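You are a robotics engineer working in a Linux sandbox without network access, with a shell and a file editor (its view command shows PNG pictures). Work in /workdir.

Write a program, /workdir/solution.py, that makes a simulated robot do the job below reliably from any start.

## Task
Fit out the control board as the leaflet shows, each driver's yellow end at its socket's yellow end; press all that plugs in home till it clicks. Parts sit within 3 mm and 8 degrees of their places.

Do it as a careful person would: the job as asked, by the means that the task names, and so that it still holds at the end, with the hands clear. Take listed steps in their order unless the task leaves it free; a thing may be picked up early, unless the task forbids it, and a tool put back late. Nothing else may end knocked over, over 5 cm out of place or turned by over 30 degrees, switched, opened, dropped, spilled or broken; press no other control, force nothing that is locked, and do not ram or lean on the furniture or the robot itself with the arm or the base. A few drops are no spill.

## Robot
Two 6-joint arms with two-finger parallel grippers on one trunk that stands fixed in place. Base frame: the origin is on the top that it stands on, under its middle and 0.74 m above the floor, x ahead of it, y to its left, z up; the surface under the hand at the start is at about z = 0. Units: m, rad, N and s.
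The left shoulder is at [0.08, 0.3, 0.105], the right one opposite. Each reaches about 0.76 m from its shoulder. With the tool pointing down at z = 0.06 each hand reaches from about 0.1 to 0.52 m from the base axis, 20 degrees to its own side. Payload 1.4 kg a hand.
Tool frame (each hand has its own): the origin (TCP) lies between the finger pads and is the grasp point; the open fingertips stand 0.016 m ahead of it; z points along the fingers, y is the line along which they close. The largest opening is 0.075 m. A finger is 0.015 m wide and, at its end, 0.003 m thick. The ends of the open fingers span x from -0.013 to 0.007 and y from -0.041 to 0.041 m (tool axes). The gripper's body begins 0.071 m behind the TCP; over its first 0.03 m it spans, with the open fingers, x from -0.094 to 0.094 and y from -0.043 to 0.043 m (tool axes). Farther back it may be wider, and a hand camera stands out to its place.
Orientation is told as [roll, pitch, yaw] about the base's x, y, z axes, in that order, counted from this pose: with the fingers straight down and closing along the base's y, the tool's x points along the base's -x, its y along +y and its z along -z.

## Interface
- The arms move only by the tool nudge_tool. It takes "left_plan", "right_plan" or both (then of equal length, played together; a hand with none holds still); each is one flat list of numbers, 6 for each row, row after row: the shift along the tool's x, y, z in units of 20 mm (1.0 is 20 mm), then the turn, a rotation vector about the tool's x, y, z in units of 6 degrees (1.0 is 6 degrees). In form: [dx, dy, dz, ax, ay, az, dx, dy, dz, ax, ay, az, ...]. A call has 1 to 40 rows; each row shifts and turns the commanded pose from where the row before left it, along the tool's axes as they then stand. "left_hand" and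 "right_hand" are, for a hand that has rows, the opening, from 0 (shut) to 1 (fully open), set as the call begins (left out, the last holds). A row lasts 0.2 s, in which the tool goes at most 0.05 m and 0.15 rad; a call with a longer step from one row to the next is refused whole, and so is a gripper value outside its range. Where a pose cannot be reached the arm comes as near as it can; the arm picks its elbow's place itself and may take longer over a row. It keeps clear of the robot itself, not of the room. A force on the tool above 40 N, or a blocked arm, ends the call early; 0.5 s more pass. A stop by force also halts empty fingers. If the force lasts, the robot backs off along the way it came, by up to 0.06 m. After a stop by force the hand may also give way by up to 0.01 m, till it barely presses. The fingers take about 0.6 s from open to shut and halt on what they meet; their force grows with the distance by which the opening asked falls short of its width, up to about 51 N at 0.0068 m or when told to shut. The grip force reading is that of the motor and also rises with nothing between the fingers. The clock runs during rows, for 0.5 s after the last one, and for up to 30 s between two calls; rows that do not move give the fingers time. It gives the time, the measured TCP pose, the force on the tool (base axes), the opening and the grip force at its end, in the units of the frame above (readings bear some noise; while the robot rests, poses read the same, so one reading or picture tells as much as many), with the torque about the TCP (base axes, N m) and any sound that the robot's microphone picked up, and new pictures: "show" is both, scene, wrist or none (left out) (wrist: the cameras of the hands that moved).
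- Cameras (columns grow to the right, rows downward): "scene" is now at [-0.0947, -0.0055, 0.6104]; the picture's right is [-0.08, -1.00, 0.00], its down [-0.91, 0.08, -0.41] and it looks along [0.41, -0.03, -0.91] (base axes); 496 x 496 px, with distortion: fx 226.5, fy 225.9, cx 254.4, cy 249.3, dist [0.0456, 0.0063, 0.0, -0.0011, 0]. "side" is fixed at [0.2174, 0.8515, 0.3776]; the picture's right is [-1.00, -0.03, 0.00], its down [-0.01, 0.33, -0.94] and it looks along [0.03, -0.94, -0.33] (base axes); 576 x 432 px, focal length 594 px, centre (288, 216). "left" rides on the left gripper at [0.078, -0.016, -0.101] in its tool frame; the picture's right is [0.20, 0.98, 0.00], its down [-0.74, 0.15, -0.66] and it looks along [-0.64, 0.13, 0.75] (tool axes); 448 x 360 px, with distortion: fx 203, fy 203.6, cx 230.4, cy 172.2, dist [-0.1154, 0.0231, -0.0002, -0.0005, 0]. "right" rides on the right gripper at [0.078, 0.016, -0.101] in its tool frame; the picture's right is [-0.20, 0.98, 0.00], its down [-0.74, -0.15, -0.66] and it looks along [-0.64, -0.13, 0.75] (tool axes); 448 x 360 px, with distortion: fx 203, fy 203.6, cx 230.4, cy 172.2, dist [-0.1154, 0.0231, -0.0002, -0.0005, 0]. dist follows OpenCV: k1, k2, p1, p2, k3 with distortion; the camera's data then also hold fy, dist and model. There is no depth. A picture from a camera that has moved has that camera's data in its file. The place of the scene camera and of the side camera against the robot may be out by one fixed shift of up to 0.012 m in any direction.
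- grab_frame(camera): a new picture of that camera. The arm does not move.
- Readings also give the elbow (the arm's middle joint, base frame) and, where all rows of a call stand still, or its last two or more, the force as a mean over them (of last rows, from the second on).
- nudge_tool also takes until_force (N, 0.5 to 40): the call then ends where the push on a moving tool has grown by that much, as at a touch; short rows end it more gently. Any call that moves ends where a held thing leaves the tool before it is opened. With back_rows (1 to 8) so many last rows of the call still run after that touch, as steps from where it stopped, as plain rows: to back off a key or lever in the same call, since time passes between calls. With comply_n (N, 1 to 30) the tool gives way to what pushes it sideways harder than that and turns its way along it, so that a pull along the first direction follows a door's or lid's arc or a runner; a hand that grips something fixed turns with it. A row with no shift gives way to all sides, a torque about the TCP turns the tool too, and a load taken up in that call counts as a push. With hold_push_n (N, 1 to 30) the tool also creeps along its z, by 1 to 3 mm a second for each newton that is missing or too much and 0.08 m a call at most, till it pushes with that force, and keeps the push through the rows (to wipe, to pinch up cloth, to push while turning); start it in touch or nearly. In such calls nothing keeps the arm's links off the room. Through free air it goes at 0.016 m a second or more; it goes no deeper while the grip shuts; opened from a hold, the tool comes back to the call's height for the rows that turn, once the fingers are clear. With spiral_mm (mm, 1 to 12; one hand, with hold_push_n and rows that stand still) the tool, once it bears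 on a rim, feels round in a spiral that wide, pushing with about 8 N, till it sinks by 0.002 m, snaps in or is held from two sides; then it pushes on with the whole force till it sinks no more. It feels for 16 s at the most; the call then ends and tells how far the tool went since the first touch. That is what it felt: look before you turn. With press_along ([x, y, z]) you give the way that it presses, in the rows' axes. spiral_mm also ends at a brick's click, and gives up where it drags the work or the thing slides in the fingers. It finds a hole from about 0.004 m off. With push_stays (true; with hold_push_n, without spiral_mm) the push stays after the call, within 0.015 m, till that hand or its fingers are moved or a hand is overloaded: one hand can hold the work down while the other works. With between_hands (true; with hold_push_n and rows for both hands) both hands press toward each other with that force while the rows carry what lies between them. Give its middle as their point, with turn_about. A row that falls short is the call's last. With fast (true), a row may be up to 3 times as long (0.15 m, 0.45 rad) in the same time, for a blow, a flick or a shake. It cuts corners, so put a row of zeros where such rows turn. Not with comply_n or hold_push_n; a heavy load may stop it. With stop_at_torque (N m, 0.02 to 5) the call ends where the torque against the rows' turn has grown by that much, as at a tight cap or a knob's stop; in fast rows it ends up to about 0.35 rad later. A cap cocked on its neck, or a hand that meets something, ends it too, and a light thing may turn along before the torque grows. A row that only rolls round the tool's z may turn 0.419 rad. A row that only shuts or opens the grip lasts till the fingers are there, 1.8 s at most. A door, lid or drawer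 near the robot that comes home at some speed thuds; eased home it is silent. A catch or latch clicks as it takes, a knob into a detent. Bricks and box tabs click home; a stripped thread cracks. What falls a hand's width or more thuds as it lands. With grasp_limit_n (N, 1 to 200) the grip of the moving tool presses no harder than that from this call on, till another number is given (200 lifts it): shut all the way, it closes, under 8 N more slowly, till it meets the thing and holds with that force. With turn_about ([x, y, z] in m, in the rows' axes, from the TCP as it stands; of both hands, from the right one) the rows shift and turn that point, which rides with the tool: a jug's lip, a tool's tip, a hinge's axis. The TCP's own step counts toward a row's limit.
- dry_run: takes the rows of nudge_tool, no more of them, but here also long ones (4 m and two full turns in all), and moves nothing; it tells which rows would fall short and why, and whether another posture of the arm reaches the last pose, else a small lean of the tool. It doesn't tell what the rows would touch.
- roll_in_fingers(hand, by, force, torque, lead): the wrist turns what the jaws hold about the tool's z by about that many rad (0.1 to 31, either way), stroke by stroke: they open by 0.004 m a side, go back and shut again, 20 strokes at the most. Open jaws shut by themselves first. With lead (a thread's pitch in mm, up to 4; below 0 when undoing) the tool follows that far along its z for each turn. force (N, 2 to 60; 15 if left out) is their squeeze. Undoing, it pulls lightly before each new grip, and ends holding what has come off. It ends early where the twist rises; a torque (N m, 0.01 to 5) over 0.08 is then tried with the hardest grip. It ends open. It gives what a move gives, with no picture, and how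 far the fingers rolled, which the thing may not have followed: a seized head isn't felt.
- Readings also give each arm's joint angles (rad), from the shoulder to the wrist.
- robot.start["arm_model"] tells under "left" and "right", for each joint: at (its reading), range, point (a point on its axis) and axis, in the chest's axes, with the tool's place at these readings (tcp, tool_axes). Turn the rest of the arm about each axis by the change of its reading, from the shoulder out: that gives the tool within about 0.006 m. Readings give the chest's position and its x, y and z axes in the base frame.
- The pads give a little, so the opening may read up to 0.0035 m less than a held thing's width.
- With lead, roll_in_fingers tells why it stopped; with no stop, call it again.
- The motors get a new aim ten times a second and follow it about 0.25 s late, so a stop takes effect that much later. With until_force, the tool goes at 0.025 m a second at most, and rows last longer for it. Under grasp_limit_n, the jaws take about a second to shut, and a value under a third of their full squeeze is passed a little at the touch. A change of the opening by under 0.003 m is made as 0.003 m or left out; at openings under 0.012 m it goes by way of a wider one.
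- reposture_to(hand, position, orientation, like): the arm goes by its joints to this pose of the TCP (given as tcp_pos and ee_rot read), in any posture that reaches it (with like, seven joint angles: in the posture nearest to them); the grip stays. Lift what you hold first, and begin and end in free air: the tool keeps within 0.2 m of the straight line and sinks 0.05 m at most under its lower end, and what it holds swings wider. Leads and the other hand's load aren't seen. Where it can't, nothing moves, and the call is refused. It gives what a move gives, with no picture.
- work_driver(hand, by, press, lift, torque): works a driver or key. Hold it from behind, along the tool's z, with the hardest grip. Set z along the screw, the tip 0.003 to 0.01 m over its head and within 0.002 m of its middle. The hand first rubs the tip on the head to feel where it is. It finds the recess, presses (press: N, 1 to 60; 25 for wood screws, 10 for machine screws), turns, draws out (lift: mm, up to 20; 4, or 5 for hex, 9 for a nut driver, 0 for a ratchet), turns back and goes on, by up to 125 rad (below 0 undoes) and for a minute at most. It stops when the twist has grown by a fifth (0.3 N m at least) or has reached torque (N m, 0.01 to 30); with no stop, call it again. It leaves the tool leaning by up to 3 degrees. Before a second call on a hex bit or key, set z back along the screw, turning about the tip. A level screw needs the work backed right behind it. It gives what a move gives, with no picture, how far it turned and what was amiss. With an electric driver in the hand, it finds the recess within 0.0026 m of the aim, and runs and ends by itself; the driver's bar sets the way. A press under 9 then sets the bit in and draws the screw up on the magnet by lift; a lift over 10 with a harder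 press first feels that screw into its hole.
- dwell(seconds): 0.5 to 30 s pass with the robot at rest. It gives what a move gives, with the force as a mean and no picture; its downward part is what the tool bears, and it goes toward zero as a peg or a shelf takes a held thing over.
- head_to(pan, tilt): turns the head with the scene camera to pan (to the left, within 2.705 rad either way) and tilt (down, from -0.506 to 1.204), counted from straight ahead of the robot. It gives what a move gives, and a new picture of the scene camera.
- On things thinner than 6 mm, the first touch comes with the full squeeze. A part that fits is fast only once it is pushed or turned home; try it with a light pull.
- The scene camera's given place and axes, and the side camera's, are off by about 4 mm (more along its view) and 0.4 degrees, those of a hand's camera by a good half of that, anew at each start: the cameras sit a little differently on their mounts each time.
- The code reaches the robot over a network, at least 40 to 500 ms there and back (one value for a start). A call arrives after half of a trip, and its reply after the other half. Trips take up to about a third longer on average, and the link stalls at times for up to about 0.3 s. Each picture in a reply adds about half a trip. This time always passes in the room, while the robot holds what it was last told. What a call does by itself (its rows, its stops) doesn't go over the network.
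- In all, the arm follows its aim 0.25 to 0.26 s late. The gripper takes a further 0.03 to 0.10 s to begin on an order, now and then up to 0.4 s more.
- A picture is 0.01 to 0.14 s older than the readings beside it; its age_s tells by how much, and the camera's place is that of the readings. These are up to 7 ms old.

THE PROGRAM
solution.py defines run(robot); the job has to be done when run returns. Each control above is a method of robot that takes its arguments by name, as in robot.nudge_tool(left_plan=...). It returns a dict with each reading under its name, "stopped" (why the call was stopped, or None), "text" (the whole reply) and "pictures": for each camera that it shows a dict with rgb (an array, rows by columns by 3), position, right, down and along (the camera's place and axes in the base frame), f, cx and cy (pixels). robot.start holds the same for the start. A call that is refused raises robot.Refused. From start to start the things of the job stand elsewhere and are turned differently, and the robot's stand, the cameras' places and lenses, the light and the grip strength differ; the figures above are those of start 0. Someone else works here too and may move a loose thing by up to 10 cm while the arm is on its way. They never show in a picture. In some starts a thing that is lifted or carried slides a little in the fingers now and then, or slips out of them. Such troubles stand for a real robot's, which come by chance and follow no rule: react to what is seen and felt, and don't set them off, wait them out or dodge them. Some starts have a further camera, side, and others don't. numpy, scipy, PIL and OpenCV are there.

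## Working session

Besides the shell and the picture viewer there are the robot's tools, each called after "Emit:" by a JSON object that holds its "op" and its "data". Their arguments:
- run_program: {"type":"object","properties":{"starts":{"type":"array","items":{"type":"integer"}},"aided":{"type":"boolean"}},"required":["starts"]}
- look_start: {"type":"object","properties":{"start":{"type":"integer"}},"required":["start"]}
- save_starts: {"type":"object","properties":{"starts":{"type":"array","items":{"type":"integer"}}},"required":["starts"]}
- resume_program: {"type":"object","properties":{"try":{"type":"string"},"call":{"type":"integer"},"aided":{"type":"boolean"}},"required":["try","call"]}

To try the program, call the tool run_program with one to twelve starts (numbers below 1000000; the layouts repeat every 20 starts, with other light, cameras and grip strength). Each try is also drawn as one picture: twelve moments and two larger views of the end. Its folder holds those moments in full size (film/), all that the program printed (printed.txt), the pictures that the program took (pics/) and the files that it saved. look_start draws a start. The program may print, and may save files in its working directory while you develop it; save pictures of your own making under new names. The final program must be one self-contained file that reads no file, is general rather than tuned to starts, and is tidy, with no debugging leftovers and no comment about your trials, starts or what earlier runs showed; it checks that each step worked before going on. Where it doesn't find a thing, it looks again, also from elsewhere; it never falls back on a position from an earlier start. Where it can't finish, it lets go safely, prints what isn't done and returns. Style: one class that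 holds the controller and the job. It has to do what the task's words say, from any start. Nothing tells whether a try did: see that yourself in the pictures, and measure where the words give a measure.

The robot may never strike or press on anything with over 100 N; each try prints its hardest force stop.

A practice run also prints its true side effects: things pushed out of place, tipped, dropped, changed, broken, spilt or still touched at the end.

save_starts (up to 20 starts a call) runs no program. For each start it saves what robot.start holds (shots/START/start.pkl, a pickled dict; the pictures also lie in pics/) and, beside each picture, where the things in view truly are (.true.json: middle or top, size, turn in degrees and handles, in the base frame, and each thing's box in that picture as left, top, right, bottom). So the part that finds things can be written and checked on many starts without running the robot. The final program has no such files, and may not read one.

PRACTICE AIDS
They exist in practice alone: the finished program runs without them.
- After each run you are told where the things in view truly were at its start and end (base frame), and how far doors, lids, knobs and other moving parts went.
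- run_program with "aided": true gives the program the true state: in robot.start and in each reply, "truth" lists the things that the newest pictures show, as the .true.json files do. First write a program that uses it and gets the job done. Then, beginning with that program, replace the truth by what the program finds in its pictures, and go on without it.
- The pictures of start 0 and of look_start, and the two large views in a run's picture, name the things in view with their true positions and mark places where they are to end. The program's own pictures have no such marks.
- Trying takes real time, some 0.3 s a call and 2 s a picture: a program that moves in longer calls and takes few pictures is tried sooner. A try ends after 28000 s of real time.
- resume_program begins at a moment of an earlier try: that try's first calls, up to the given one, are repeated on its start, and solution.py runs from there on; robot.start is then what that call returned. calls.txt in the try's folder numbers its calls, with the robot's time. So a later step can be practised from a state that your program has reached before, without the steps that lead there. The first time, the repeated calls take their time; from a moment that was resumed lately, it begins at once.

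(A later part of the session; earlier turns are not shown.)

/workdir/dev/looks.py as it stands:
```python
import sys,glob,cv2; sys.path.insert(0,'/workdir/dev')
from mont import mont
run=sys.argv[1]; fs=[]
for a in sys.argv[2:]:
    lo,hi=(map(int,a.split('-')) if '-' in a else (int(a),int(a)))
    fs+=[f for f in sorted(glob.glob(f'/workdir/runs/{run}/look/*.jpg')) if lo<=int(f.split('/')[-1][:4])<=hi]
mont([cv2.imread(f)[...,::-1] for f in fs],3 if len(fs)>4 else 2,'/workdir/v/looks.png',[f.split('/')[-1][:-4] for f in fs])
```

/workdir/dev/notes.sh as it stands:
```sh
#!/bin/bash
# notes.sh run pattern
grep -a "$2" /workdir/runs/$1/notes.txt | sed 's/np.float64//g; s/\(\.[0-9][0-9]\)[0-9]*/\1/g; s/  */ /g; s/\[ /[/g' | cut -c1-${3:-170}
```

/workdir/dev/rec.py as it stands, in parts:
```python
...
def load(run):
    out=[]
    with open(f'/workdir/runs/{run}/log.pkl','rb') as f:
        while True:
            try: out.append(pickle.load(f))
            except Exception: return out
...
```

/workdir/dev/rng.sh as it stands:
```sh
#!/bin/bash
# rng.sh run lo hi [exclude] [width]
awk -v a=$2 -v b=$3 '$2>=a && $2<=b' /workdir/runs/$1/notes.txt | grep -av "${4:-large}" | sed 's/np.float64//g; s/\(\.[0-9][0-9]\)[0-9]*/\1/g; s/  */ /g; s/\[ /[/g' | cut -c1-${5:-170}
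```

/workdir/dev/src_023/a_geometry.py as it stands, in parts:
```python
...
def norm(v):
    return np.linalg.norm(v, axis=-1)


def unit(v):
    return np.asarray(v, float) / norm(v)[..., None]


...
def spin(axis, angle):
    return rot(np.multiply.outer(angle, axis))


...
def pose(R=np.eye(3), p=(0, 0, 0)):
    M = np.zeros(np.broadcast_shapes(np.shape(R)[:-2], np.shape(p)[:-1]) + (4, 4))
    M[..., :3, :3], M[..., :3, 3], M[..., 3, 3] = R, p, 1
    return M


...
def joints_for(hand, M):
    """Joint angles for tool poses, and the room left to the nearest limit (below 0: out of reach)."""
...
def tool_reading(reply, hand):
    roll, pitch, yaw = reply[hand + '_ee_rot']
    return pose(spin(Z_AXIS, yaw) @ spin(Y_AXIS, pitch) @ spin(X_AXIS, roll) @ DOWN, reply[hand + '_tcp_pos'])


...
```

```bash
cd /workdir/dev; cat > t86.py <<'E'
import sys,glob,re
for run in sorted(glob.glob('/workdir/runs/%s*'%sys.argv[1])):
    N=[l.replace('[',' ').replace(']',' ').split() for l in open(run+'/notes.txt',errors='ignore')]; out=''; step=''
    for w in N:
        if len(w)<3: continue
        if w[2]=='STEP': step=w[3]
        if step!='memory': continue
        f=lambda a:' '.join('%.1f'%float(x) for x in a)
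        if w[2]=='hold': out+='\n  hold %s'%w[3]
        if w[2]=='FEEL': out+='\n    %s up%s side%s'%(w[1],w[6][:2],w[8])
        if w[2]=='FELT': out+=' felt %s:'%f(w[4:7])
        if w[2]=='LEAN' and float(w[11])<-7: out+=' %.0f(%.0f/%.0f z%.0f)%s'%(-float(w[11]),float(w[21]),float(w[22]),float(w[15]),'*' if 'snap' in ' '.join(w) else '')
        if w[2]=='LEAN' and float(w[11])>-7 and 'snap' in ' '.join(w): out+=' (*early)'
        if w[2]=='SETBACK': out+='\n   X '+' '.join(w[3:12])
        if w[2]=='END': out+=' END'
    print(run[-3:],out)
E
python3 t86.py 026
```

```text
101 
  hold left
    114 up1. side-1 felt -0.8 1.4 5.0: 8(7/6 z-9) 12(11/11 z-15)* END
102 
  hold right
   X the right hand finds no clear way
  hold right
   X the right hand finds no clear way
  hold right
    222 up1. side-1 felt -2.8 1.5 5.1: 8(7/6 z-10) 12(10/8 z-15)* END
103 
  hold left
   X the left hand cannot back the control board
  hold left
    193 up1. side-1 felt -1.1 4.2 6.8: 8(5/7 z-7) 12(10/7 z-9) 15(11/17 z-11) 17(15/15 z-11) 17(16/14 z-15)* END
104 
  hold left
    131 up1. side-1 felt -0.1 2.1 4.0: 8(9/6 z-10) 12(11/10 z-11) 15(16/14 z-16)* END
106 
  hold left
    156 up1. side1 felt 1.6 1.3 5.8: 8(8/5 z-9) 12(15/10 z-14)* END
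108 
  hold left
    117 up1. side-1 felt -0.6 2.2 6.7: 8(6/5 z-8) 12(11/9 z-10) 15(15/10 z-14)* END
110 
  hold right
    176 up-1 side-1 felt -4.4 -0.3 9.5: 8(7/5 z-4) 12(13/11 z-5) 15(16/11 z-6) 17(18/13 z-7) 17(18/16 z-6) 18(18/17 z-7) 18(18/15 z-7) 19(20/14 z-7) 19(19/16 z-6) 19(21/15 z-7)
    205 up-1 side-1 felt -1.8 -1.1 8.9: 8(8/4 z-3) 12(12/10 z-5) 15(15/14 z-6) 17(19/15 z-6) 17(17/16 z-6) 18(20/15 z-7) 18(19/14 z-6) 19(21/15 z-7) 19(19/15 z-6)
    237 up-1 side-1 felt -5.4 -2.0 9.3: 8(8/2 z-3) 12(13/12 z-4) 15(16/10 z-5) 17(19/15 z-6) 17(17/14 z-5) 18(21/14 z-6) 18(20/14 z-6) 19(21/14 z-7) 19(21/16 z-6)
   X the stick does not go in
  hold right
    353 up1. side1 felt -0.2 3.4 5.9: 8(7/6 z-8) 12(11/10 z-10) 15(14/11 z-11) 17(16/14 z-11) 17(18/14 z-15)* END
111 
  hold right
    146 up-1 side-1 felt -2.1 -3.4 6.2: 8(9/6 z-8) 12(12/10 z-10) 15(15/10 z-13) 17(16/14 z-15)* END
112 
  hold right
    164 up-1 side-1 felt -1.1 -0.4 5.3: 8(7/8 z-9) 12(11/10 z-15)* END
113 
  hold right
    172 up-1 side-1 felt -2.9 5.5 6.9: 8(13/6 z-5) 12(13/9 z-6) 15(15/12 z-6) 17(19/13 z-6) 17(16/14 z-7) 18(21/14 z-7) 18(17/14 z-7) 19(21/16 z-6) 19(16/15 z-8) 19(21/15 z-8)
   X the stick sits askew in the fingers
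   X the right hand has no room to take the
  hold right
    303 up1. side1 felt 1.8 -1.0 8.4: 8(6/6 z-5) 12(9/9 z-7) 15(12/12 z-8) 17(11/16 z-8) 17(15/14 z-14)* END
116 
  hold right
    142 up-1 side1 felt 1.5 2.8 10.8: 8(9/4 z-2) 12(12/9 z-3) 15(14/14 z-4) 17(18/16 z-5) 17(15/16 z-4) 18(20/15 z-5) 18(17/17 z-5) 19(18/16 z-6) 19(21/17 z-4) 19(20/16 z-5)
    176 up-1 side1 felt 1.3 2.9 11.3: 8(9/4 z-2) 12(12/8 z-4) 15(15/17 z-4) 17(18/18 z-6) 17(18/16 z-5) 18(20/16 z-5) 18(18/15 z-5) 19(20/14 z-7) 19(19/15 z-5) 19(19/14 z-6)
    214 up-1 side1 felt 2.2 1.9 9.6: 8(9/5 z-4) 12(12/12 z-5) 15(15/9 z-6) 17(17/15 z-7) 17(16/15 z-6) 18(19/19 z-6) 18(18/17 z-7) 19(20/15 z-8) 19(18/16 z-6) 19(20/16 z-7)
   X the stick does not go in
  hold right
    324 up1. side-1 felt -2.1 3.3 8.2: 8(5/7 z-6) 12(9/9 z-10) 15(15/11 z-12) 17(14/14 z-13)* END
117 
  hold right
   X the right hand was stopped: stopped in row 22
  hold right
   X the right hand was stopped: stopped in row 24
  hold right
    285 up1. side1
    315 up1. side-1 felt -1.7 -3.3 7.3: 8(10/4 z-7) 12(13/11 z-8) 15(15/9 z-10) 17(19/15 z-10) 17(18/14 z-11) 18(17/15 z-11) 18(17/14 z-11) 19(17/14 z-9) 19(18/14 z-11) 19(17/15 z-11)
    355 up1. side-1 felt 0.7 -5.3 6.8: 8(8/6 z-8) 12(12/10 z-10) 15(16/11 z-11) 17(16/16 z-10) 17(19/14 z-12) 18(15/17 z-12) 18(17/15 z-11) 19(18/14 z-10) 19(19/15 z-13) 19(16/14 z-12)
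   X the stick does not go in
  hold right
    428 up1. side1 felt 1.0 6.3 3.9: 8(8/6 z-9) 12(11/12 z-11) 15(13/13 z-12) 17(16/18 z-13) 17(19/16 z-17)* END
```

```bash
cd /workdir/dev; ./rng.sh 026_start116 118 178 'large\|settle' 170 | head -70; python3 looks.py 026_start116 118-260
```

```text
281 118 part stick left left near True area 2235 colour -0.33 values [2.84] miss [0.01 0.6 -0.7 50.73 34.04 6.07] odds -2.04
283 119 part stick left right near True area 1304 colour -0.96 values [3.28] miss [-0.77 0.18 -0.26 -47.94 26.84 13.85] odds -2.01
287 120 PLAN memory stick 1.37 ['left'] [1.37]
292 122 part stick left left near True area 2217 colour 0.35 values [3.43] miss [0.01 0.1 0.65 34.28 3.99 11.92] odds -3.44
298 124 part stick left right near True area 906 colour -0.08 values [2.79] miss [-0.93 -0.45 -0.09 8.21 4.64 14.32] odds -3.04
302 127 part stick left left near True area 1979 colour -0.11 values [3.95] miss [0.03 0.19 -0.05 27.91 6.77 6.02] odds -3.79
302 127 hold right 0.59 [0.09 0.09 0.03]
317 139 press right 4 [6.89 1.78 0.64] [0.03 0.31 -3.56 -2.32 3.54 3.8 ] 
320 142 FEEL lag 10.64 up -1.0 side 1
321 143 LEAN [-2.5 -0. -0. ] [0. 1.2 0. ] [0. 0. -4.] at [-0.93 -0.45 -0.75] [-0.06 1.23 -0.02] [0.96 0.9 4.22] 4.81 
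322 144 LEAN [-2.5 2.21 -0. ] [0. 1.2 0. ] [0. 0. -4.] at [-0.93 -0.26 -0.61] [-0.03 1.22 0.01] [0.41 -1.2 4.68] 5.4 
324 145 LEAN [-2.5 4.87 -0. ] [0. 1.2 0. ] [0. 0. -4.] at [-0.93 -0.16 -0.61] [-0.03 1.22 0.01] [0.55 -1.3 4.17] 4.88 
325 146 LEAN [-2.5 7.53 -0. ] [0. 1.2 0. ] [0. 0. -4.] at [-0.91 0.67 -0.28] [-0. 1.23 0.02] [-0.6 -0.5 5.6] 5.76 
326 147 LEAN [-2.5 10.19 -0. ] [0. 1.2 0. ] [0. 0. -4.] at [-1.75 3.1 -0.06] [0.01 1.23 0.07] [1.18 -4. 5.31] 5.76 
327 148 LEAN [-2.5 12.85 -0. ] [0. 1.2 0. ] [0. 0. -4.] at [-1.75 3.1 -0.06] [0.01 1.23 0.07] [2.12 -5.9 5.61] 6.15 
328 149 LEAN [-2.5 15.51 -0. ] [0. 1.2 0. ] [0. 0. -4.] at [-1.75 3.2 -0.06] [0.01 1.23 0.07] [1.62 -6.5 5.66] 5.38 
329 150 LEAN [-1.75 8.52 0. ] [0. 1.2 0. ] [1. 0. -4.] at [-1.29 2.85 0.11] [0.02 1.25 0.09] [-1.48 -2.8 4.89] 5.5 
330 151 LEAN [-1.29 6.52 0. ] [0. 1.2 0. ] [1.5 0. -4. ] at [-0.58 3.2 0.16] [0.03 1.23 0.06] [-0.34 -1. 5.17] 5.05 
332 152 LEAN [-0.58 8.52 0. ] [0. 1.2 0. ] [2. 0. -4.] at [-0.53 3.39 0.25] [0.03 1.22 0.06] [-0.85 -3.7 5.12] 5.52 
333 153 LEAN [-0.53 6.52 0. ] [0. 1.2 0. ] [2.5 0. -4. ] at [0.63 3.52 0.64] [0.05 1.22 0.01] [-1.17 0. 4.96] 6.1 
334 154 LEAN [0.63 3.52 0. ] [0. 0. 0.] [1. 0. -6.] at [1.45 2.86 -1.2 ] [0.04 0.05 0.02] [1.15 0.3 6.92] 4.73 
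334 154 FELT True [1.51 2.81 10.8 3.68 4.7 2.3 ]
334 154 TOUCHED [0.35 0.75 10.72 -44.31 13.3 6.07]
336 155 LEAN [0. 0. -1.26] [0 0 0] [-0. -0. -8.] at [-0.02 -0.19 -2.16] [-0.03 0.09 0.01] [1.06 -0.1 8.84] 4.31 
338 156 LEAN [-0. -0. -2.16] [0 0 0] [-0. -0. -12.] at [0.52 -0.4 -3. ] [-0.06 0.09 -0.01] [-0.37 0.21 12.31] 9.08 
340 157 LEAN [0. -0. -3.] [0 0 0] [-0. -0. -15.] at [0.95 -0.7 -3.91] [-0.06 0.09 -0.06] [-1.69 -0.39 14.07] 13.9 
342 158 LEAN [0. -0. -3.91] [1. 0. 0.] [-0. -0. -17.] at [1.83 -0.44 -5.04] [0.93 0.08 -0.02] [-1.7 0.51 17.69] 15.75 
343 159 LEAN [0. -0. -5.04] [-1. 0. 0.] [-0. -0. -17.] at [2.17 -0.77 -4.05] [-0.73 0.12 -0.11] [2.02 -0.09 14.87] 15.62 
345 160 LEAN [0. -0. -4.05] [0. 0.7 0. ] [-0. -0. -18.] at [2.53 -0.66 -4.53] [-0.09 0.79 -0.08] [1.66 -1.09 19.84] 14.65 
347 161 LEAN [0. -0. -4.53] [0. -0.7 0. ] [-0. -0. -18.] at [2.24 -0.96 -4.67] [0.04 -0.31 -0.07] [1.99 -0.59 17.39] 16.57 
349 162 LEAN [0. -0. -4.67] [1.6 0. 0. ] [-0. -0. -19.] at [2.28 -0.77 -5.94] [1.51 0. -0.03] [3.19 0.61 18.26] 15.78 
350 163 LEAN [0. -0. -5.94] [-1.6 0. 0. ] [-0. -0. -19.] at [2.99 -3.52 -4.33] [-1.33 0.12 -0.03] [-3.07 -4.69 20.76] 17.28 
352 164 LEAN [0. -0. -4.33] [0 0 0] [-0. -0. -19.] at [2.79 -3.24 -5.1 ] [-0.09 0.03 -0.07] [1.78 -0.59 20.03] 16.31 
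357 168 part stick left left near True area 1964 colour 0.03 values [4.14] miss [0.02 -0.05 -0.08 -8.14 1.94 -1.57] odds -1.96
364 176 FEEL lag 10.23 up -1.0 side 1
365 177 LEAN [-2.5 -0. -0. ] [0. 1.2 0. ] [0. 0. -4.] at [-1.39 -0.81 -0.49] [-0.06 1.26 -0.04] [0.14 -0.5 5.01] 4.66 
366 178 LEAN [-2.5 1.75 -0. ] [0. 1.2 0. ] [0. 0. -4.] at [-1.38 -0.35 -0.49] [-0.05 1.26 -0.03] [0.15 -0.3 5.11] 5.68 
```

View /workdir/v/looks.png

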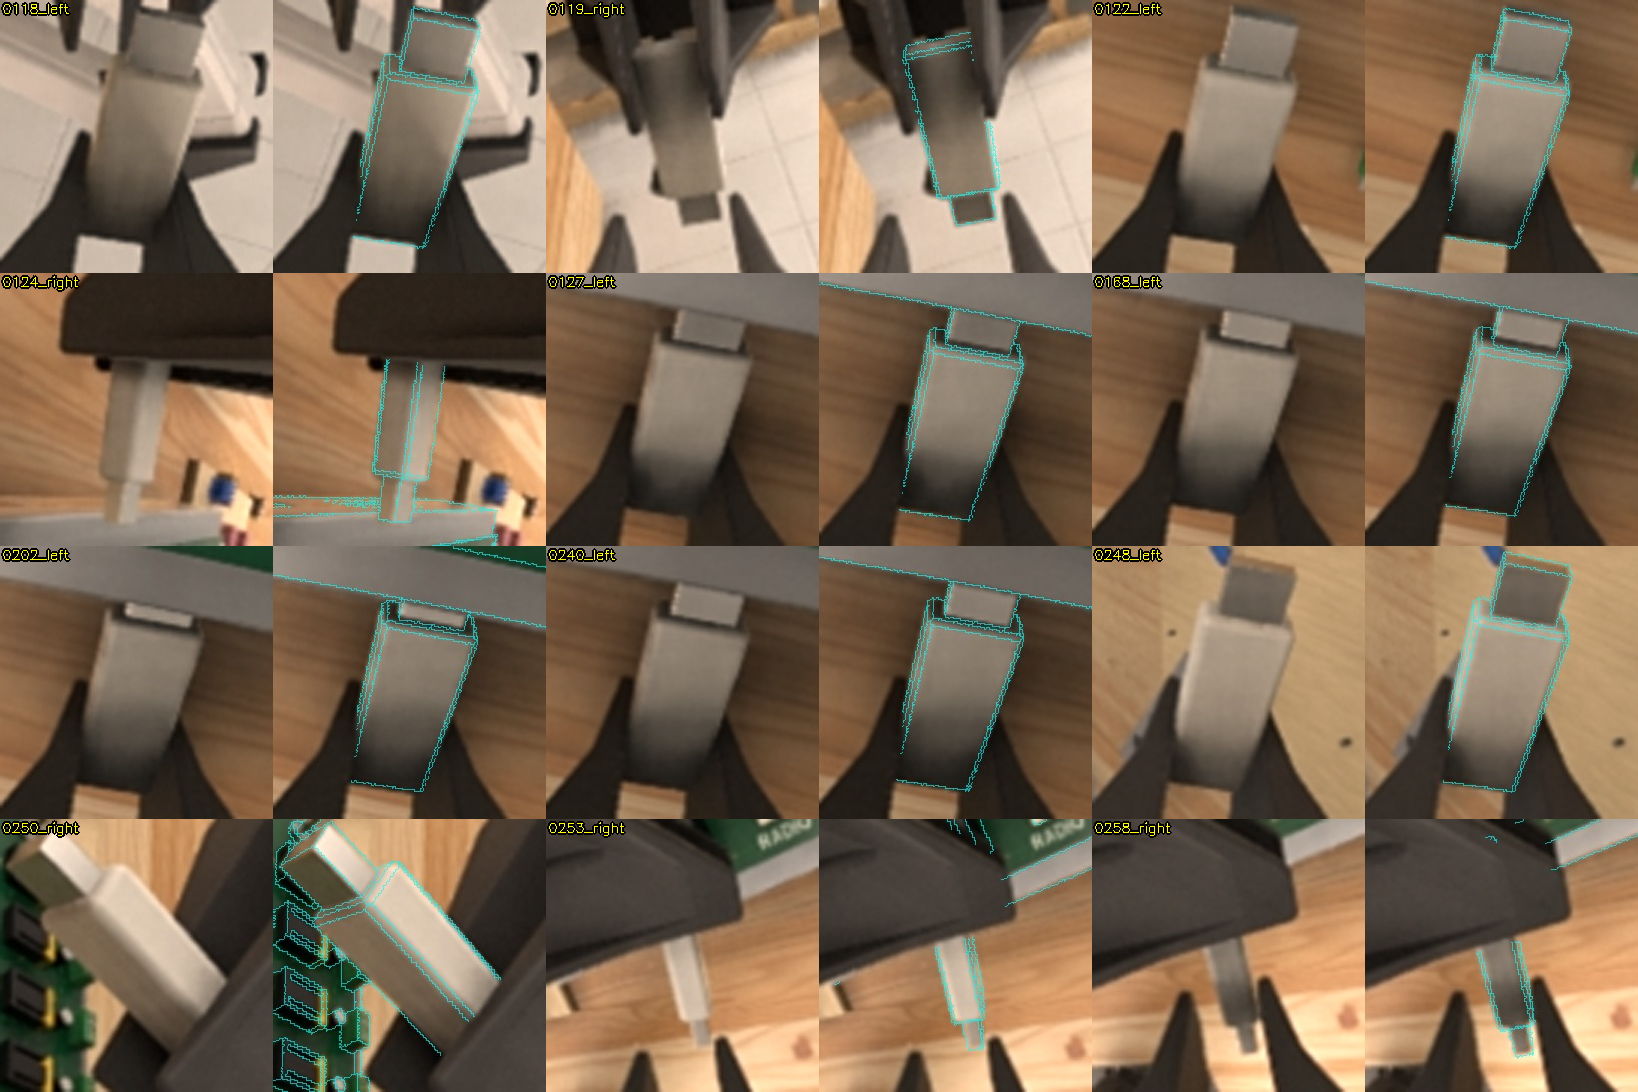

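```bash
cd /workdir/dev; cat > t87.py <<'E'
import sys,glob,re
for run in sorted(glob.glob('/workdir/runs/%s*'%sys.argv[1])):
    N=[l.replace('[',' ').replace(']',' ').split() for l in open(run+'/notes.txt',errors='ignore')]; out=''
    for w in N:
        if len(w)<3: continue
        if w[2]=='FEEL': up=float(w[6]); side=float(w[8]); z0=None; out+='\n  lag %.0f:'%float(w[4]); ph=0
        if w[2]=='LEAN':
            v=[float(x) for x in w[3:12]+w[13:22]]; z0=v[11] if z0 is None else z0
            if v[8]>-5 and v[6]==0: out+=' %.1f/%.1f'%(v[10]*up,v[11]-z0)
            elif v[8]>-5: out+=('\n       side:' if ph==0 else '')+' %.1f,%.1f/%.1f'%(v[9]*side,v[10]*up,v[11]-z0); ph=1
            elif v[8]>-7: out+='  straight %.1f,%.1f/%.1f  z0 %.1f'%(v[9]*side,v[10]*up,v[11]-z0,z0)
            elif v[8]==-8: out+=' 8N %.1f'%(v[11]-z0)
            if 'snap' in ' '.join(w): out+=' CLICK'
    print(run[-3:],out)
E
python3 t87.py 026
```

```text
101 
  lag 12: 1.8/0.0 2.1/0.2 2.4/-0.0 2.5/0.0 3.0/0.2 2.6/0.2
       side: -1.8,2.6/-0.1 1.2,1.8/-0.6 1.1,2.6/-1.2 1.4,2.1/-1.1  straight 0.8,1.6/-3.9  z0 -3.1 8N -6.0 CLICK
102 
  lag 13: -1.1/0.0 1.4/-0.9 1.6/-1.3 1.8/-1.7 1.7/-1.7 2.1/-1.6
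       side: -0.1,1.6/-1.3 0.3,1.9/-1.3 0.5,2.2/-1.3 2.9,2.0/-2.4  straight 2.6,1.7/-5.6  z0 -1.2 8N -8.5 CLICK
103 
  lag 19: 3.2/0.0 4.2/0.3 3.1/-0.7 3.2/-0.7 2.8/-0.6 2.6/-0.6 2.6/-0.6
       side: 0.4,3.5/-1.8 0.6,2.8/-1.8 0.8,2.9/-1.9 0.9,2.9/-1.8  straight 1.0,4.4/-3.0  z0 -2.2 8N -5.2 CLICK
104 
  lag 8: -0.2/0.0 1.8/-1.3 1.9/-1.2 2.1/-1.4 2.2/-1.3 2.3/-1.3 2.5/-1.3
       side: -2.7,2.0/-1.6 -1.7,2.4/-1.9 0.6,2.5/-2.6 0.9,2.2/-2.7  straight 0.1,2.5/-5.7  z0 -2.2 8N -7.3 CLICK
106 
  lag 10: 2.0/0.0 1.9/0.1 1.9/0.0 2.2/-0.1 2.2/0.0 2.3/-0.0
       side: -1.6,1.8/0.2 0.9,1.8/0.6 3.1,2.0/-0.1 3.4,1.9/0.0  straight 1.6,1.5/-3.4  z0 -2.8 8N -6.0 CLICK
108 
  lag 12: 1.3/0.0 2.2/0.4 2.2/0.4 2.1/0.4 2.4/0.6 2.5/0.7
       side: -1.7,2.2/0.5 0.0,1.9/0.1 0.9,2.4/-0.5 1.1,2.1/-0.5  straight 0.5,2.4/-2.8  z0 -2.5 8N -5.1 CLICK
110 
  lag 16: 0.4/0.0 -0.6/-0.1 -0.6/-0.2 -0.6/-0.1 -0.7/-0.2 -0.8/-0.2
       side: -1.7,-0.1/-0.1 -1.1,-0.3/0.0 -0.9,-0.4/0.1 3.8,-0.1/-0.1  straight 4.4,0.5/-1.2  z0 -1.2 8N -3.0
  lag 16: 1.6/0.0 1.1/0.0 0.3/-0.2 -0.0/-0.1 0.0/-0.1 -0.1/-0.2
       side: -1.7,0.2/-0.3 -1.2,0.4/0.0 -1.1,0.4/0.1 -0.9,0.4/0.2  straight 1.7,1.4/-1.8  z0 -1.3 8N -2.2
  lag 16: 0.5/0.0 0.5/0.0 0.2/0.0 0.1/0.1 0.2/0.4 1.0/0.3
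       side: 2.6,1.2/0.1 3.1,1.4/0.3 3.2,1.4/0.3 3.4,1.6/0.3  straight 5.1,2.4/-1.1  z0 -1.6 8N -1.1
  lag 16: 0.7/0.0 3.0/-1.3 3.2/-1.3 3.5/-1.2 3.7/-1.2 4.1/-1.1
       side: -2.7,3.6/-1.0 -2.4,3.8/-1.0 -0.4,4.1/-1.5 0.5,4.0/-0.7  straight -0.5,3.6/-4.9  z0 -1.2 8N -6.8 CLICK
111 
  lag 11: 0.6/0.0 0.4/0.2 0.2/0.1 -1.9/0.1 -4.2/0.2 -2.3/0.4 -1.4/0.2 0.9/0.3 3.5/-0.4 3.6/-0.5 3.7/-0.5 3.9/-0.4
       side: -2.2,3.9/-0.8 -2.1,3.9/-0.9 -0.5,3.5/-0.8 2.5,3.8/-1.4  straight 2.0,3.6/-3.9  z0 -1.9 8N -6.1 CLICK
112 
  lag 12: -1.5/0.0 -4.4/0.2 -4.7/0.0 -4.0/-0.3 -2.0/-0.4 0.8/-0.6 1.6/-1.4 1.6/-1.7
       side: -1.0,1.7/-1.0 1.0,1.1/-2.9 2.1,1.3/-2.7 3.4,1.7/-1.6  straight 1.3,0.7/-5.7  z0 -1.0 8N -8.2 CLICK
113 
  lag 12: 2.4/0.0 2.5/0.0 2.3/-0.5 2.0/-0.5 0.5/-0.6 -4.2/-0.8 -7.0/-1.2 -6.0/-1.3 -5.2/-0.9 -1.4/-0.1 2.6/0.0 4.4/-0.0 3.9/-0.2 3.5/-0.2 1.7/-0.4 0.6/-1.0 -0.4/-1.2 -1.6/-1.7 -6.4/-3.4
       side: 1.3,-6.2/-3.4 1.8,-6.2/-3.2 2.1,-6.3/-3.1 3.3,-6.5/-2.8  straight 2.8,-5.3/-3.9  z0 -1.1 8N -4.1
  lag 12: 4.2/0.0 4.2/-0.1 3.3/-0.2 1.6/-1.3 1.4/-1.2 0.9/-1.2 -1.8/-1.4
       side: -2.5,-1.7/-1.6 -2.1,-1.9/-1.4 -1.4,-1.9/-1.3 0.6,-2.0/-1.6  straight 1.7,-0.8/-3.2  z0 -0.5 8N -5.0 CLICK
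116 
  lag 11: 0.5/0.0 0.3/0.1 0.2/0.1 -0.7/0.5 -3.1/0.7 -3.1/0.7 -3.2/0.7
       side: -1.3,-2.9/0.9 -0.6,-3.2/0.9 -0.5,-3.4/1.0 0.6,-3.5/1.4  straight 1.4,-2.9/-0.4  z0 -0.8 8N -1.4
  lag 10: 0.8/0.0 0.3/0.0 -0.5/0.2 -1.2/0.6 -2.9/0.5 -3.0/0.5 -3.1/0.6
       side: -1.0,-3.2/0.6 -0.7,-3.1/0.6 -0.2,-3.2/0.9 0.3,-3.2/1.0  straight 1.1,-2.9/-0.2  z0 -0.5 8N -1.9
  lag 10: 0.6/0.0 0.5/0.1 0.4/0.1 -0.6/0.3 -2.3/0.5 -2.7/0.6 -2.7/0.6
       side: -0.6,-2.6/0.3 -0.3,-2.6/1.0 0.1,-2.9/1.0 1.2,-2.7/0.9  straight 2.2,-1.9/-0.6  z0 -1.8 8N -2.5
  lag 10: -0.0/0.0 0.2/-0.0 0.8/0.1 2.9/-1.1 2.8/-1.2 3.2/-1.1 4.4/-0.8
       side: 2.0,3.4/-1.0 2.2,3.4/-0.8 2.5,3.4/-0.7 2.5,3.7/-0.5  straight 2.0,3.4/-3.6  z0 -0.3 8N -5.5 CLICK
117 
  lag 13: -0.0/0.0 1.2/0.0 3.8/0.0 6.8/-0.2 6.5/-0.1 4.7/-0.1 2.5/0.1 0.9/0.2 -0.1/0.1 -2.6/0.2 -4.6/0.4 -0.9/0.3 1.0/0.0 2.5/0.2 5.7/0.0
  lag 12: 2.6/0.0 3.4/0.0 6.0/-0.1 5.5/0.0 5.1/0.0 3.0/0.1 0.7/0.3 -0.6/0.4 -2.0/0.3 -2.6/0.3
       side: -0.8,-3.1/0.3 -0.6,-3.2/0.2 0.5,-3.4/0.3 1.8,-4.5/0.1  straight 1.6,-3.2/-1.1  z0 -3.6 8N -3.4
  lag 12: 1.1/0.0 2.1/0.2 3.7/0.3 7.6/0.0 8.7/-0.2 8.0/-0.0 5.9/0.1 3.5/0.1 1.9/0.2 -0.1/0.3 -0.5/0.3 -2.8/0.2 -5.7/0.5 -5.8/0.6
       side: -2.3,-5.5/0.5 -1.3,-6.0/0.2 -1.3,-5.5/0.0 -0.9,-5.7/0.2  straight -0.7,-5.1/-1.0  z0 -4.1 8N -3.9
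  lag 12: 0.9/0.0 0.9/0.0 3.8/-0.2 5.8/-1.6 6.3/-1.3 5.5/-1.3 5.5/-1.2 5.3/-1.2 5.1/-1.0 4.9/-1.0
       side: -1.6,5.8/-0.9 -0.9,5.4/-0.8 1.1,5.8/-1.8 1.4,5.9/-2.0  straight 0.9,6.7/-5.3  z0 -2.8 8N -6.6 CLICK
```

```bash
cd /workdir/dev; cat > t88.py <<'E'
from rec import *
from l_job import *
import glob
for run in sorted(glob.glob('/workdir/runs/%s*'%sys.argv[1])):
    L=load(run.split('/')[-1])
    for k,(n,kw,r) in enumerate(L):
        if r.get('stopped') and 'left the' not in r['stopped']:
            h='left' if 'left_plan' in kw else 'right'; p=L[k-1][2]
            print(run[-3:],k,n,[x for x in kw],len(kw.get(h+'_plan',[]))//6,r['stopped'][:90])
            for hh in HANDS: print('    ',hh,'from',np.array(p[hh+'_tcp_pos']),joints_for(hh,tool_reading(p,hh))[0],'to',np.array(r[hh+'_tcp_pos']),joints_for(hh,tool_reading(r,hh))[0],r[hh+'_contact_force'])
E
python3 t88.py 026; ./notes.sh 026_start102 'hold\|SETB\|PLAN'; ./notes.sh 026_start103 'hold\|SETB\|PLAN';  ./notes.sh 026_start117 'hold\|SETB\|PLAN'
```

```text
106 92 nudge_tool ['right_plan'] 2 stopped in row 2 (right hand): the force on the tool passed its limit at 40 N (the reading
     left from [0.27 0.38 0.21] [ 0.35 -0.61  1.76  1.29  0.01 -0.  ] to [0.27 0.38 0.21] [ 0.35 -0.61  1.76  1.29  0.01 -0.  ] [0.2, 0.2, 0.2]
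     right from [ 0.65 -0.35  0.1 ] [ 0.1   1.03  0.37  1.26  0.41 -1.44] to [ 0.65 -0.34  0.1 ] [ 0.12  1.07  0.29  1.35  0.46 -1.43] [2.2, 0.6, 1.5]
117 137 nudge_tool ['right_plan'] 22 stopped in row 22 (right hand): the arm was blocked; the commanded pose is now the measure
     left from [ 0.18 -0.1   0.03] [-1.38  0.59  1.21  1.34 -0.    1.74] to [ 0.18 -0.1   0.03] [-1.38  0.59  1.21  1.34 -0.    1.74] [-0.4, -0.2, 0.6]
     right from [ 0.28 -0.17  0.07] [ 0.11 -0.27  2.21  0.76 -0.76 -0.21] to [ 0.42 -0.11  0.06] [ 0.19  0.6   1.26  1.35 -0.52  1.51] [0.7, 0.8, 0.5]
117 206 nudge_tool ['right_plan'] 24 stopped in row 24 (right hand): the arm was blocked; the commanded pose is now the measure
     left from [ 0.18 -0.1   0.02] [-1.38  0.59  1.23  1.33  0.02  1.75] to [ 0.18 -0.1   0.02] [-1.38  0.59  1.22  1.33  0.01  1.75] [-0.5, 0.9, 0.1]
     right from [ 0.26 -0.14  0.11] [ 0.08  0.13  1.88  1.49 -1.28 -1.26] to [ 0.43 -0.11  0.06] [ 0.18  0.66  1.15  1.49 -0.56  1.62] [3.2, 0.4, 0.0]
208 72 PLAN memory stick 4.41 ['right', 'left'] [0.19 3.21]
230 87 PLAN memory stick 4.39 ['right', 'left'] [0.18 3.19]
272 112 PLAN memory stick 3.4 ['left'] [3.4]
291 123 hold right 0.52 [0.08 0.09 0.04]
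293 124 SETBACK the right hand finds no clear way
296 126 PLAN memory stick 7.33 ['left'] [7.33]
316 138 hold right 0.42 [0.08 0.1 0.03]
317 139 SETBACK the right hand finds no clear way
321 141 PLAN memory stick 9.4 ['left', 'right', 'left'] [0.64 0.11 4.48]
369 169 PLAN memory stick 7.21 ['right', 'left'] [0.11 4.53]
413 196 PLAN memory stick 4.93 ['left'] [4.93]
433 207 hold right 0.48 [0.08 0.09 0.03]
225 79 PLAN memory stick 3.35 ['right'] [3.35]
259 100 PLAN memory stick 3.16 ['right'] [3.16]
276 110 hold left inf 
276 110 SETBACK the left hand cannot back the control board
278 112 PLAN memory stick 5.54 ['right', 'left', 'right'] [0.18 0.2 3. ]
327 140 PLAN memory stick 4.19 ['left', 'right'] [0.2 2.98]
366 167 PLAN memory stick 2.96 ['right'] [2.96]
386 174 hold left 0.61 [0.09 0.09 0.04]
256 82 PLAN memory stick 2.53 ['right', 'left'] [0.18 1.34]
281 97 PLAN memory stick 2.56 ['right', 'left'] [0.18 1.38]
331 124 PLAN memory stick 1.4 ['left'] [1.4]
352 135 hold right 0.52 [0.1 0.09 0.03]
360 137 SETBACK the right hand was stopped: stopped in row 22 (right hand): the arm was blocked; the commanded pose is now the measured one
361 139 PLAN memory stick 4.3 ['left', 'right', 'left'] [0.17 0.13 1.98]
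414 166 PLAN memory stick 3.13 ['right', 'left'] [0.13 2. ]
462 193 PLAN memory stick 2.55 ['left'] [2.55]
485 204 hold right 0.53 [0.09 0.09 0.04]
493 206 SETBACK the right hand was stopped: stopped in row 24 (right hand): the arm was blocked; the commanded pose is now the measured one
494 208 PLAN memory stick 5.12 ['left', 'right', 'left'] [0.17 0.13 2.81]
553 236 PLAN memory stick 5.1 ['right', 'left'] [0.13 2.93]
593 261 PLAN memory stick 2.77 ['left'] [2.77]
612 268 hold right 0.6 [0.1 0.09 0.03]
791 396 SETBACK the stick does not go in
795 400 PLAN memory stick 5.52 ['left'] [5.52]
818 412 hold right 0.62 [0.1 0.09 0.04]
```

```bash
cd /workdir/dev; python3 - <<'E'
from rec import *
from l_job import *
for run,k in (('026_start117',137),('026_start117',206),('026_start106',92)):
    L=load(run); n,kw,r=L[k]; print(r['text'][:900]); h='right'
    C=tool_reading(L[k-1][2],h)
    for x in np.reshape(kw[h+'_plan'],(-1,6)):
        C=C@pose(spin(unit(x[3:]+1e-12),norm(x[3:])*np.radians(6)),x[:3]*.02); print(C[:3,3]*1e3,joints_for(h,C)[0])
    print('reached',tool_reading(r,h)[:3,3]*1e3,'dt',r['time_s']-L[k-1][2]['time_s'])
E
ls ../runs/026_start117/film; ./rng.sh 026_start106 70 100 'large' 150
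```

```text
time_s: 360.0
left_tcp_pos: [0.1845, -0.1037, 0.0254]
left_ee_rot: [0.0, 0.002, -3.117]
left_contact_force: [-0.4, -0.2, 0.6]
left_wrist_torque: [-0.02, -0.01, -0.02]
left_gripper_width: 0.0171
left_gripper_force: 52.0
left_joint angles: [1.375, 0.592, 0.0, 1.454, 1.096, 1.573, -1.742]
left_elbow: [0.092, 0.1361, 0.3242]
right_tcp_pos: [0.425, -0.1054, 0.0562]
right_ee_rot: [-0.04, 0.522, -1.344]
right_contact_force: [0.7, 0.8, 0.5]
right_wrist_torque: [0.0, 0.03, 0.06]
right_gripper_width: 0.0
right_gripper_force: 39.8
right_joint angles: [0.194, 0.599, 0.0, 1.496, 1.112, 1.052, 1.51]
right_elbow: [0.2259, -0.267, 0.323]
right joints allow a turn about the tool's z of: [0.524, -3.665]
the right forearm leant on something, up to 12 N
chest position: [0.0001, -0.0001, 0.1048]
chest axes: [[1.0, 0.0, 0.0], [0.0, 1.0, 0.0], [0.0, 0.0, 1.0]]
head pan, tilt: [-0.154, 1.058]
stops so far: 1
st
[ 299.63 -165.9    99.61] [ 0.1  -0.26  2.1   0.81 -0.76 -0.12]
[ 318.1  -165.97  130.03] [ 0.08 -0.25  1.99  0.86 -0.76 -0.03]
[ 334.09 -166.81  161.34] [ 0.06 -0.24  1.88  0.91 -0.76  0.05]
[ 347.53 -168.32  193.29] [ 0.04 -0.23  1.77  0.95 -0.77  0.14]
[ 358.36 -170.36  225.64] [ 0.02 -0.22  1.66  1.   -0.77  0.22]
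[ 366.55 -172.83  258.13] [ 0.01 -0.2   1.55  1.05 -0.77  0.31]
[ 372.1  -175.6   290.52] [-0.01 -0.19  1.44  1.09 -0.77  0.39]
[ 372.1  -175.6   290.52] [-0.01 -0.19  1.44  1.09 -0.77  0.39]
[ 380.17 -170.37  276.37] [ 0.   -0.13  1.42  1.12 -0.75  0.48]
[ 387.78 -164.93  261.71] [ 0.02 -0.07  1.41  1.14 -0.73  0.57]
[ 394.89 -159.33  246.48] [ 0.03 -0.01  1.39  1.16 -0.71  0.65]
[ 401.48 -153.62  230.64] [ 0.05  0.05  1.38  1.18 -0.69  0.74]
[ 407.47 -147.84  214.16] [ 0.07  0.11  1.36  1.2  -0.67  0.82]
[ 412.8  -142.06  197.  ] [ 0.08  0.17  1.35  1.22 -0.65  0.91]
[ 417.4  -136.33  179.15] [ 0.1   0.23  1.33  1.24 -0.63  0.99]
[ 421.18 -130.72  160.6 ] [ 0.11  0.3   1.32  1.26 -0.61  1.08]
[ 424.07 -125.3   141.37] [ 0.13  0.36  1.3   1.29 -0.59  1.16]
[ 425.98 -120.13  121.49] [ 0.14  0.42  1.29  1.31 -0.57  1.25]
[ 426.83 -115.31  101.  ] [ 0.16  0.48  1.27  1.33 -0.55  1.33]
[ 426.54 -110.9    79.96] [ 0.18  0.54  1.26  1.35 -0.54  1.42]
[ 425.05 -106.99   58.45] [ 0.19  0.6   1.24  1.37 -0.52  1.5 ]
[ 422.29 -103.67   36.57] [ 0.21  0.66  1.23  1.39 -0.5   1.59]
reached [ 425.  -105.4   56.2] dt 5.5
time_s: 492.8
left_tcp_pos: [0.1807, -0.1031, 0.0225]
left_ee_rot: [-0.004, -0.014, -3.129]
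left_contact_force: [-0.5, 0.9, 0.1]
left_wrist_torque: [0.01, 0.03, 0.0]
left_gripper_width: 0.0171
left_gripper_force: 51.7
left_joint angles: [1.377, 0.592, 0.0, 1.464, 1.093, 1.559, -1.752]
left_elbow: [0.0918, 0.1359, 0.3241]
right_tcp_pos: [0.4293, -0.1076, 0.0629]
right_ee_rot: [-0.225, 0.537, -1.555]
right_contact_force: [3.2, 0.4, 0.0]
right_wrist_torque: [0.05, 0.05, 0.0]
right_gripper_width: 0.0
right_gripper_force: 39.7
right_joint angles: [0.175, 0.661, 0.0, 1.393, 1.253, 1.014, 1.62]
right_elbow: [0.239, -0.268, 0.3131]
right joints allow a turn about the tool's z of: [0.349, -3.84]
the right forearm leant on something, up to 12 N
chest position: [0.0001, -0.0001, 0.1048]
chest axes: [[1.0, 0.0, 0.0], [0.0, 1.0, 0.0], [0.0, 0.0, 1.0]]
head pan, tilt: [-0.154, 1.058]
stops so far: 2
s
[ 258.74 -139.01  113.3 ] [ 0.08  0.14  1.86  1.5  -1.24 -1.14]
[ 257.09 -142.54  115.85] [ 0.08  0.14  1.83  1.52 -1.19 -1.01]
[ 255.9  -145.83  118.86] [ 0.08  0.15  1.81  1.54 -1.15 -0.89]
[ 255.2  -148.84  122.25] [ 0.08  0.15  1.78  1.55 -1.11 -0.76]
[ 255.01 -151.52  125.9 ] [ 0.08  0.16  1.76  1.57 -1.07 -0.63]
[ 255.35 -153.87  129.72] [ 0.07  0.16  1.73  1.59 -1.03 -0.51]
[ 256.24 -155.88  133.58] [ 0.07  0.17  1.71  1.6  -0.98 -0.38]
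[ 257.68 -157.58  137.4 ] [ 0.07  0.17  1.69  1.62 -0.94 -0.25]
[ 259.66 -159.01  141.08] [ 0.07  0.18  1.66  1.64 -0.9  -0.13]
[ 262.19 -160.21  144.51] [ 0.07  0.18  1.64  1.65 -0.86 -0.  ]
[ 262.19 -160.21  144.51] [ 0.07  0.18  1.64  1.65 -0.86 -0.  ]
[ 275.51 -156.28  142.73] [ 0.08  0.23  1.59  1.65 -0.83  0.14]
[ 289.46 -151.98  139.92] [ 0.08  0.27  1.54  1.64 -0.8   0.29]
[ 303.96 -147.44  136.06] [ 0.09  0.32  1.49  1.63 -0.77  0.44]
[ 318.97 -142.75  131.11] [ 0.1   0.36  1.44  1.62 -0.74  0.58]
[ 334.4  -138.03  125.06] [ 0.11  0.41  1.39  1.61 -0.71  0.73]
[ 350.18 -133.41  117.93] [ 0.12  0.45  1.34  1.6  -0.69  0.88]
[ 366.24 -129.    109.75] [ 0.13  0.5   1.3   1.6  -0.66  1.02]
[ 382.48 -124.92  100.58] [ 0.13  0.54  1.25  1.59 -0.63  1.17]
[ 398.82 -121.27   90.49] [ 0.14  0.59  1.2   1.58 -0.6   1.32]
[ 415.16 -118.16   79.56] [ 0.15  0.63  1.15  1.57 -0.57  1.46]
[ 431.4  -115.65   67.89] [ 0.16  0.68  1.1   1.56 -0.54  1.61]
[ 431.4  -115.65   67.89] [ 0.16  0.68  1.1   1.56 -0.54  1.61]
[ 421.78 -100.74   43.8 ] [ 0.2   0.67  1.21  1.43 -0.55  1.65]
reached [ 429.3 -107.6   62.9] dt 6.0
time_s: 272.1
left_tcp_pos: [0.2683, 0.3752, 0.2126]
left_ee_rot: [-0.009, -0.703, 0.355]
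left_contact_force: [0.2, 0.2, 0.2]
left_wrist_torque: [0.01, 0.01, 0.0]
left_gripper_width: 0.0749
left_gripper_force: 0.0
left_joint angles: [-0.351, -0.609, 0.0, 2.0, 1.045, 1.564, 0.002]
left_elbow: [-0.0628, 0.255, 0.322]
right_tcp_pos: [0.6479, -0.3419, 0.0975]
right_ee_rot: [-0.527, 0.351, 1.356]
right_contact_force: [2.2, 0.6, 1.5]
right_wrist_torque: [-0.04, 0.04, -0.06]
right_gripper_width: 0.0749
right_gripper_force: 0.2
right_joint angles: [0.122, 1.07, 0.0, 0.532, 1.107, 2.033, -1.435]
right_elbow: [0.3101, -0.2688, 0.232]
right joints allow a turn about the tool's z of: [0.175, -0.524]
chest position: [-0.0001, -0.0, 0.105]
chest axes: [[1.0, 0.0, 0.0], [0.0, 1.0, 0.0], [0.0, 0.0, 1.0]]
head pan, tilt: [0.211, 1.096]
stops so far: 1, the hardest at 40 N
stopped in row 2 (right hand): t
[ 663.45 -330.34   83.02] [ 0.12  1.06  0.37  1.22  0.4  -1.45]
[ 671.29 -313.35   68.49] [ 0.15  1.08  0.38  1.17  0.38 -1.46]
reached [ 647.9 -341.9   97.5] dt 1.6000000000000227
00_0s.png
01_33s.png
02_64s.png
03_106s.png
04_160s.png
05_222s.png
06_311s.png
07_382s.png
08_526s.png
09_726s.png
10_795s.png
11_890s.png
254 87 idea [177. 491. 15.] 2 driver blue 1497 140 [-0.02 0. -1. ]
284 98 idea [639. -448. 40.] 2 fuse scarlet -374 -374 [-0.85 0.34 -0.41]
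```

View /workdir/runs/026_start117/film.png

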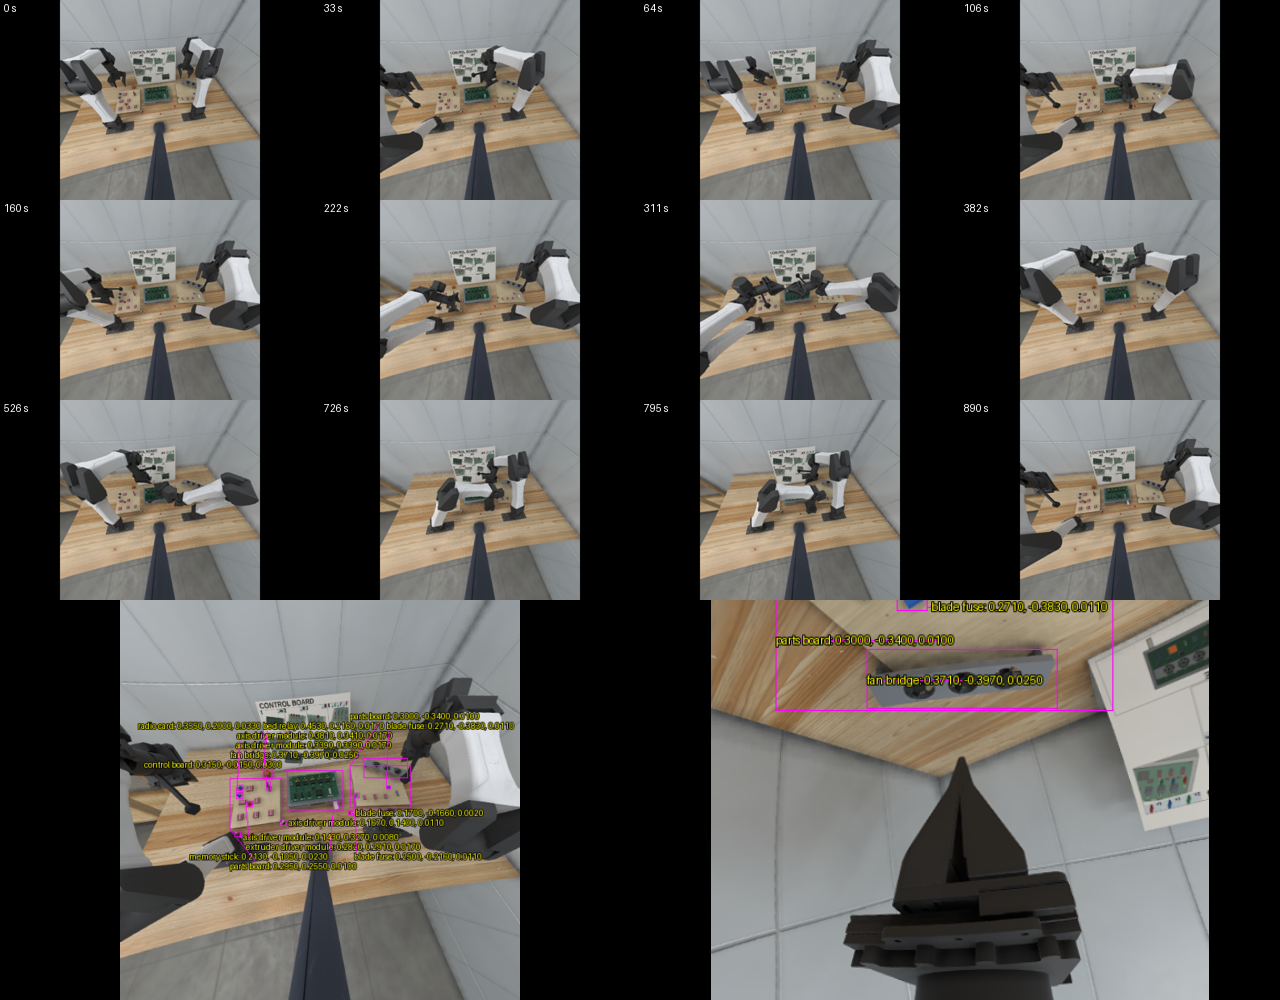

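```bash
cd /workdir/dev; cat > t89.py <<'E'
from rec import *
from l_job import *
import glob,re
for run in sorted(glob.glob('/workdir/runs/%s*'%sys.argv[1])):
    try: L=load(run.split('/')[-1])
    except Exception: continue
    for k,(n,kw,r) in enumerate(L):
        for m in re.findall(r'.*(?:leant|struck|rammed|bump).*',r.get('text','')):
            h='left' if 'left' in m else 'right'
            print(run[-12:],k,m[:70],'|',np.array(r[h+'_tcp_pos']),joints_for(h,tool_reading(r,h))[0],'other',np.array(r[OTHER[h]+'_tcp_pos']))
E
python3 t89.py '02[3-6]'
```

```text
026_start117 137 the right forearm leant on something, up to 12 N | [ 0.42 -0.11  0.06] [ 0.19  0.6   1.26  1.35 -0.52  1.51] other [ 0.18 -0.1   0.03]
026_start117 206 the right forearm leant on something, up to 12 N | [ 0.43 -0.11  0.06] [ 0.18  0.66  1.15  1.49 -0.56  1.62] other [ 0.18 -0.1   0.02]
```

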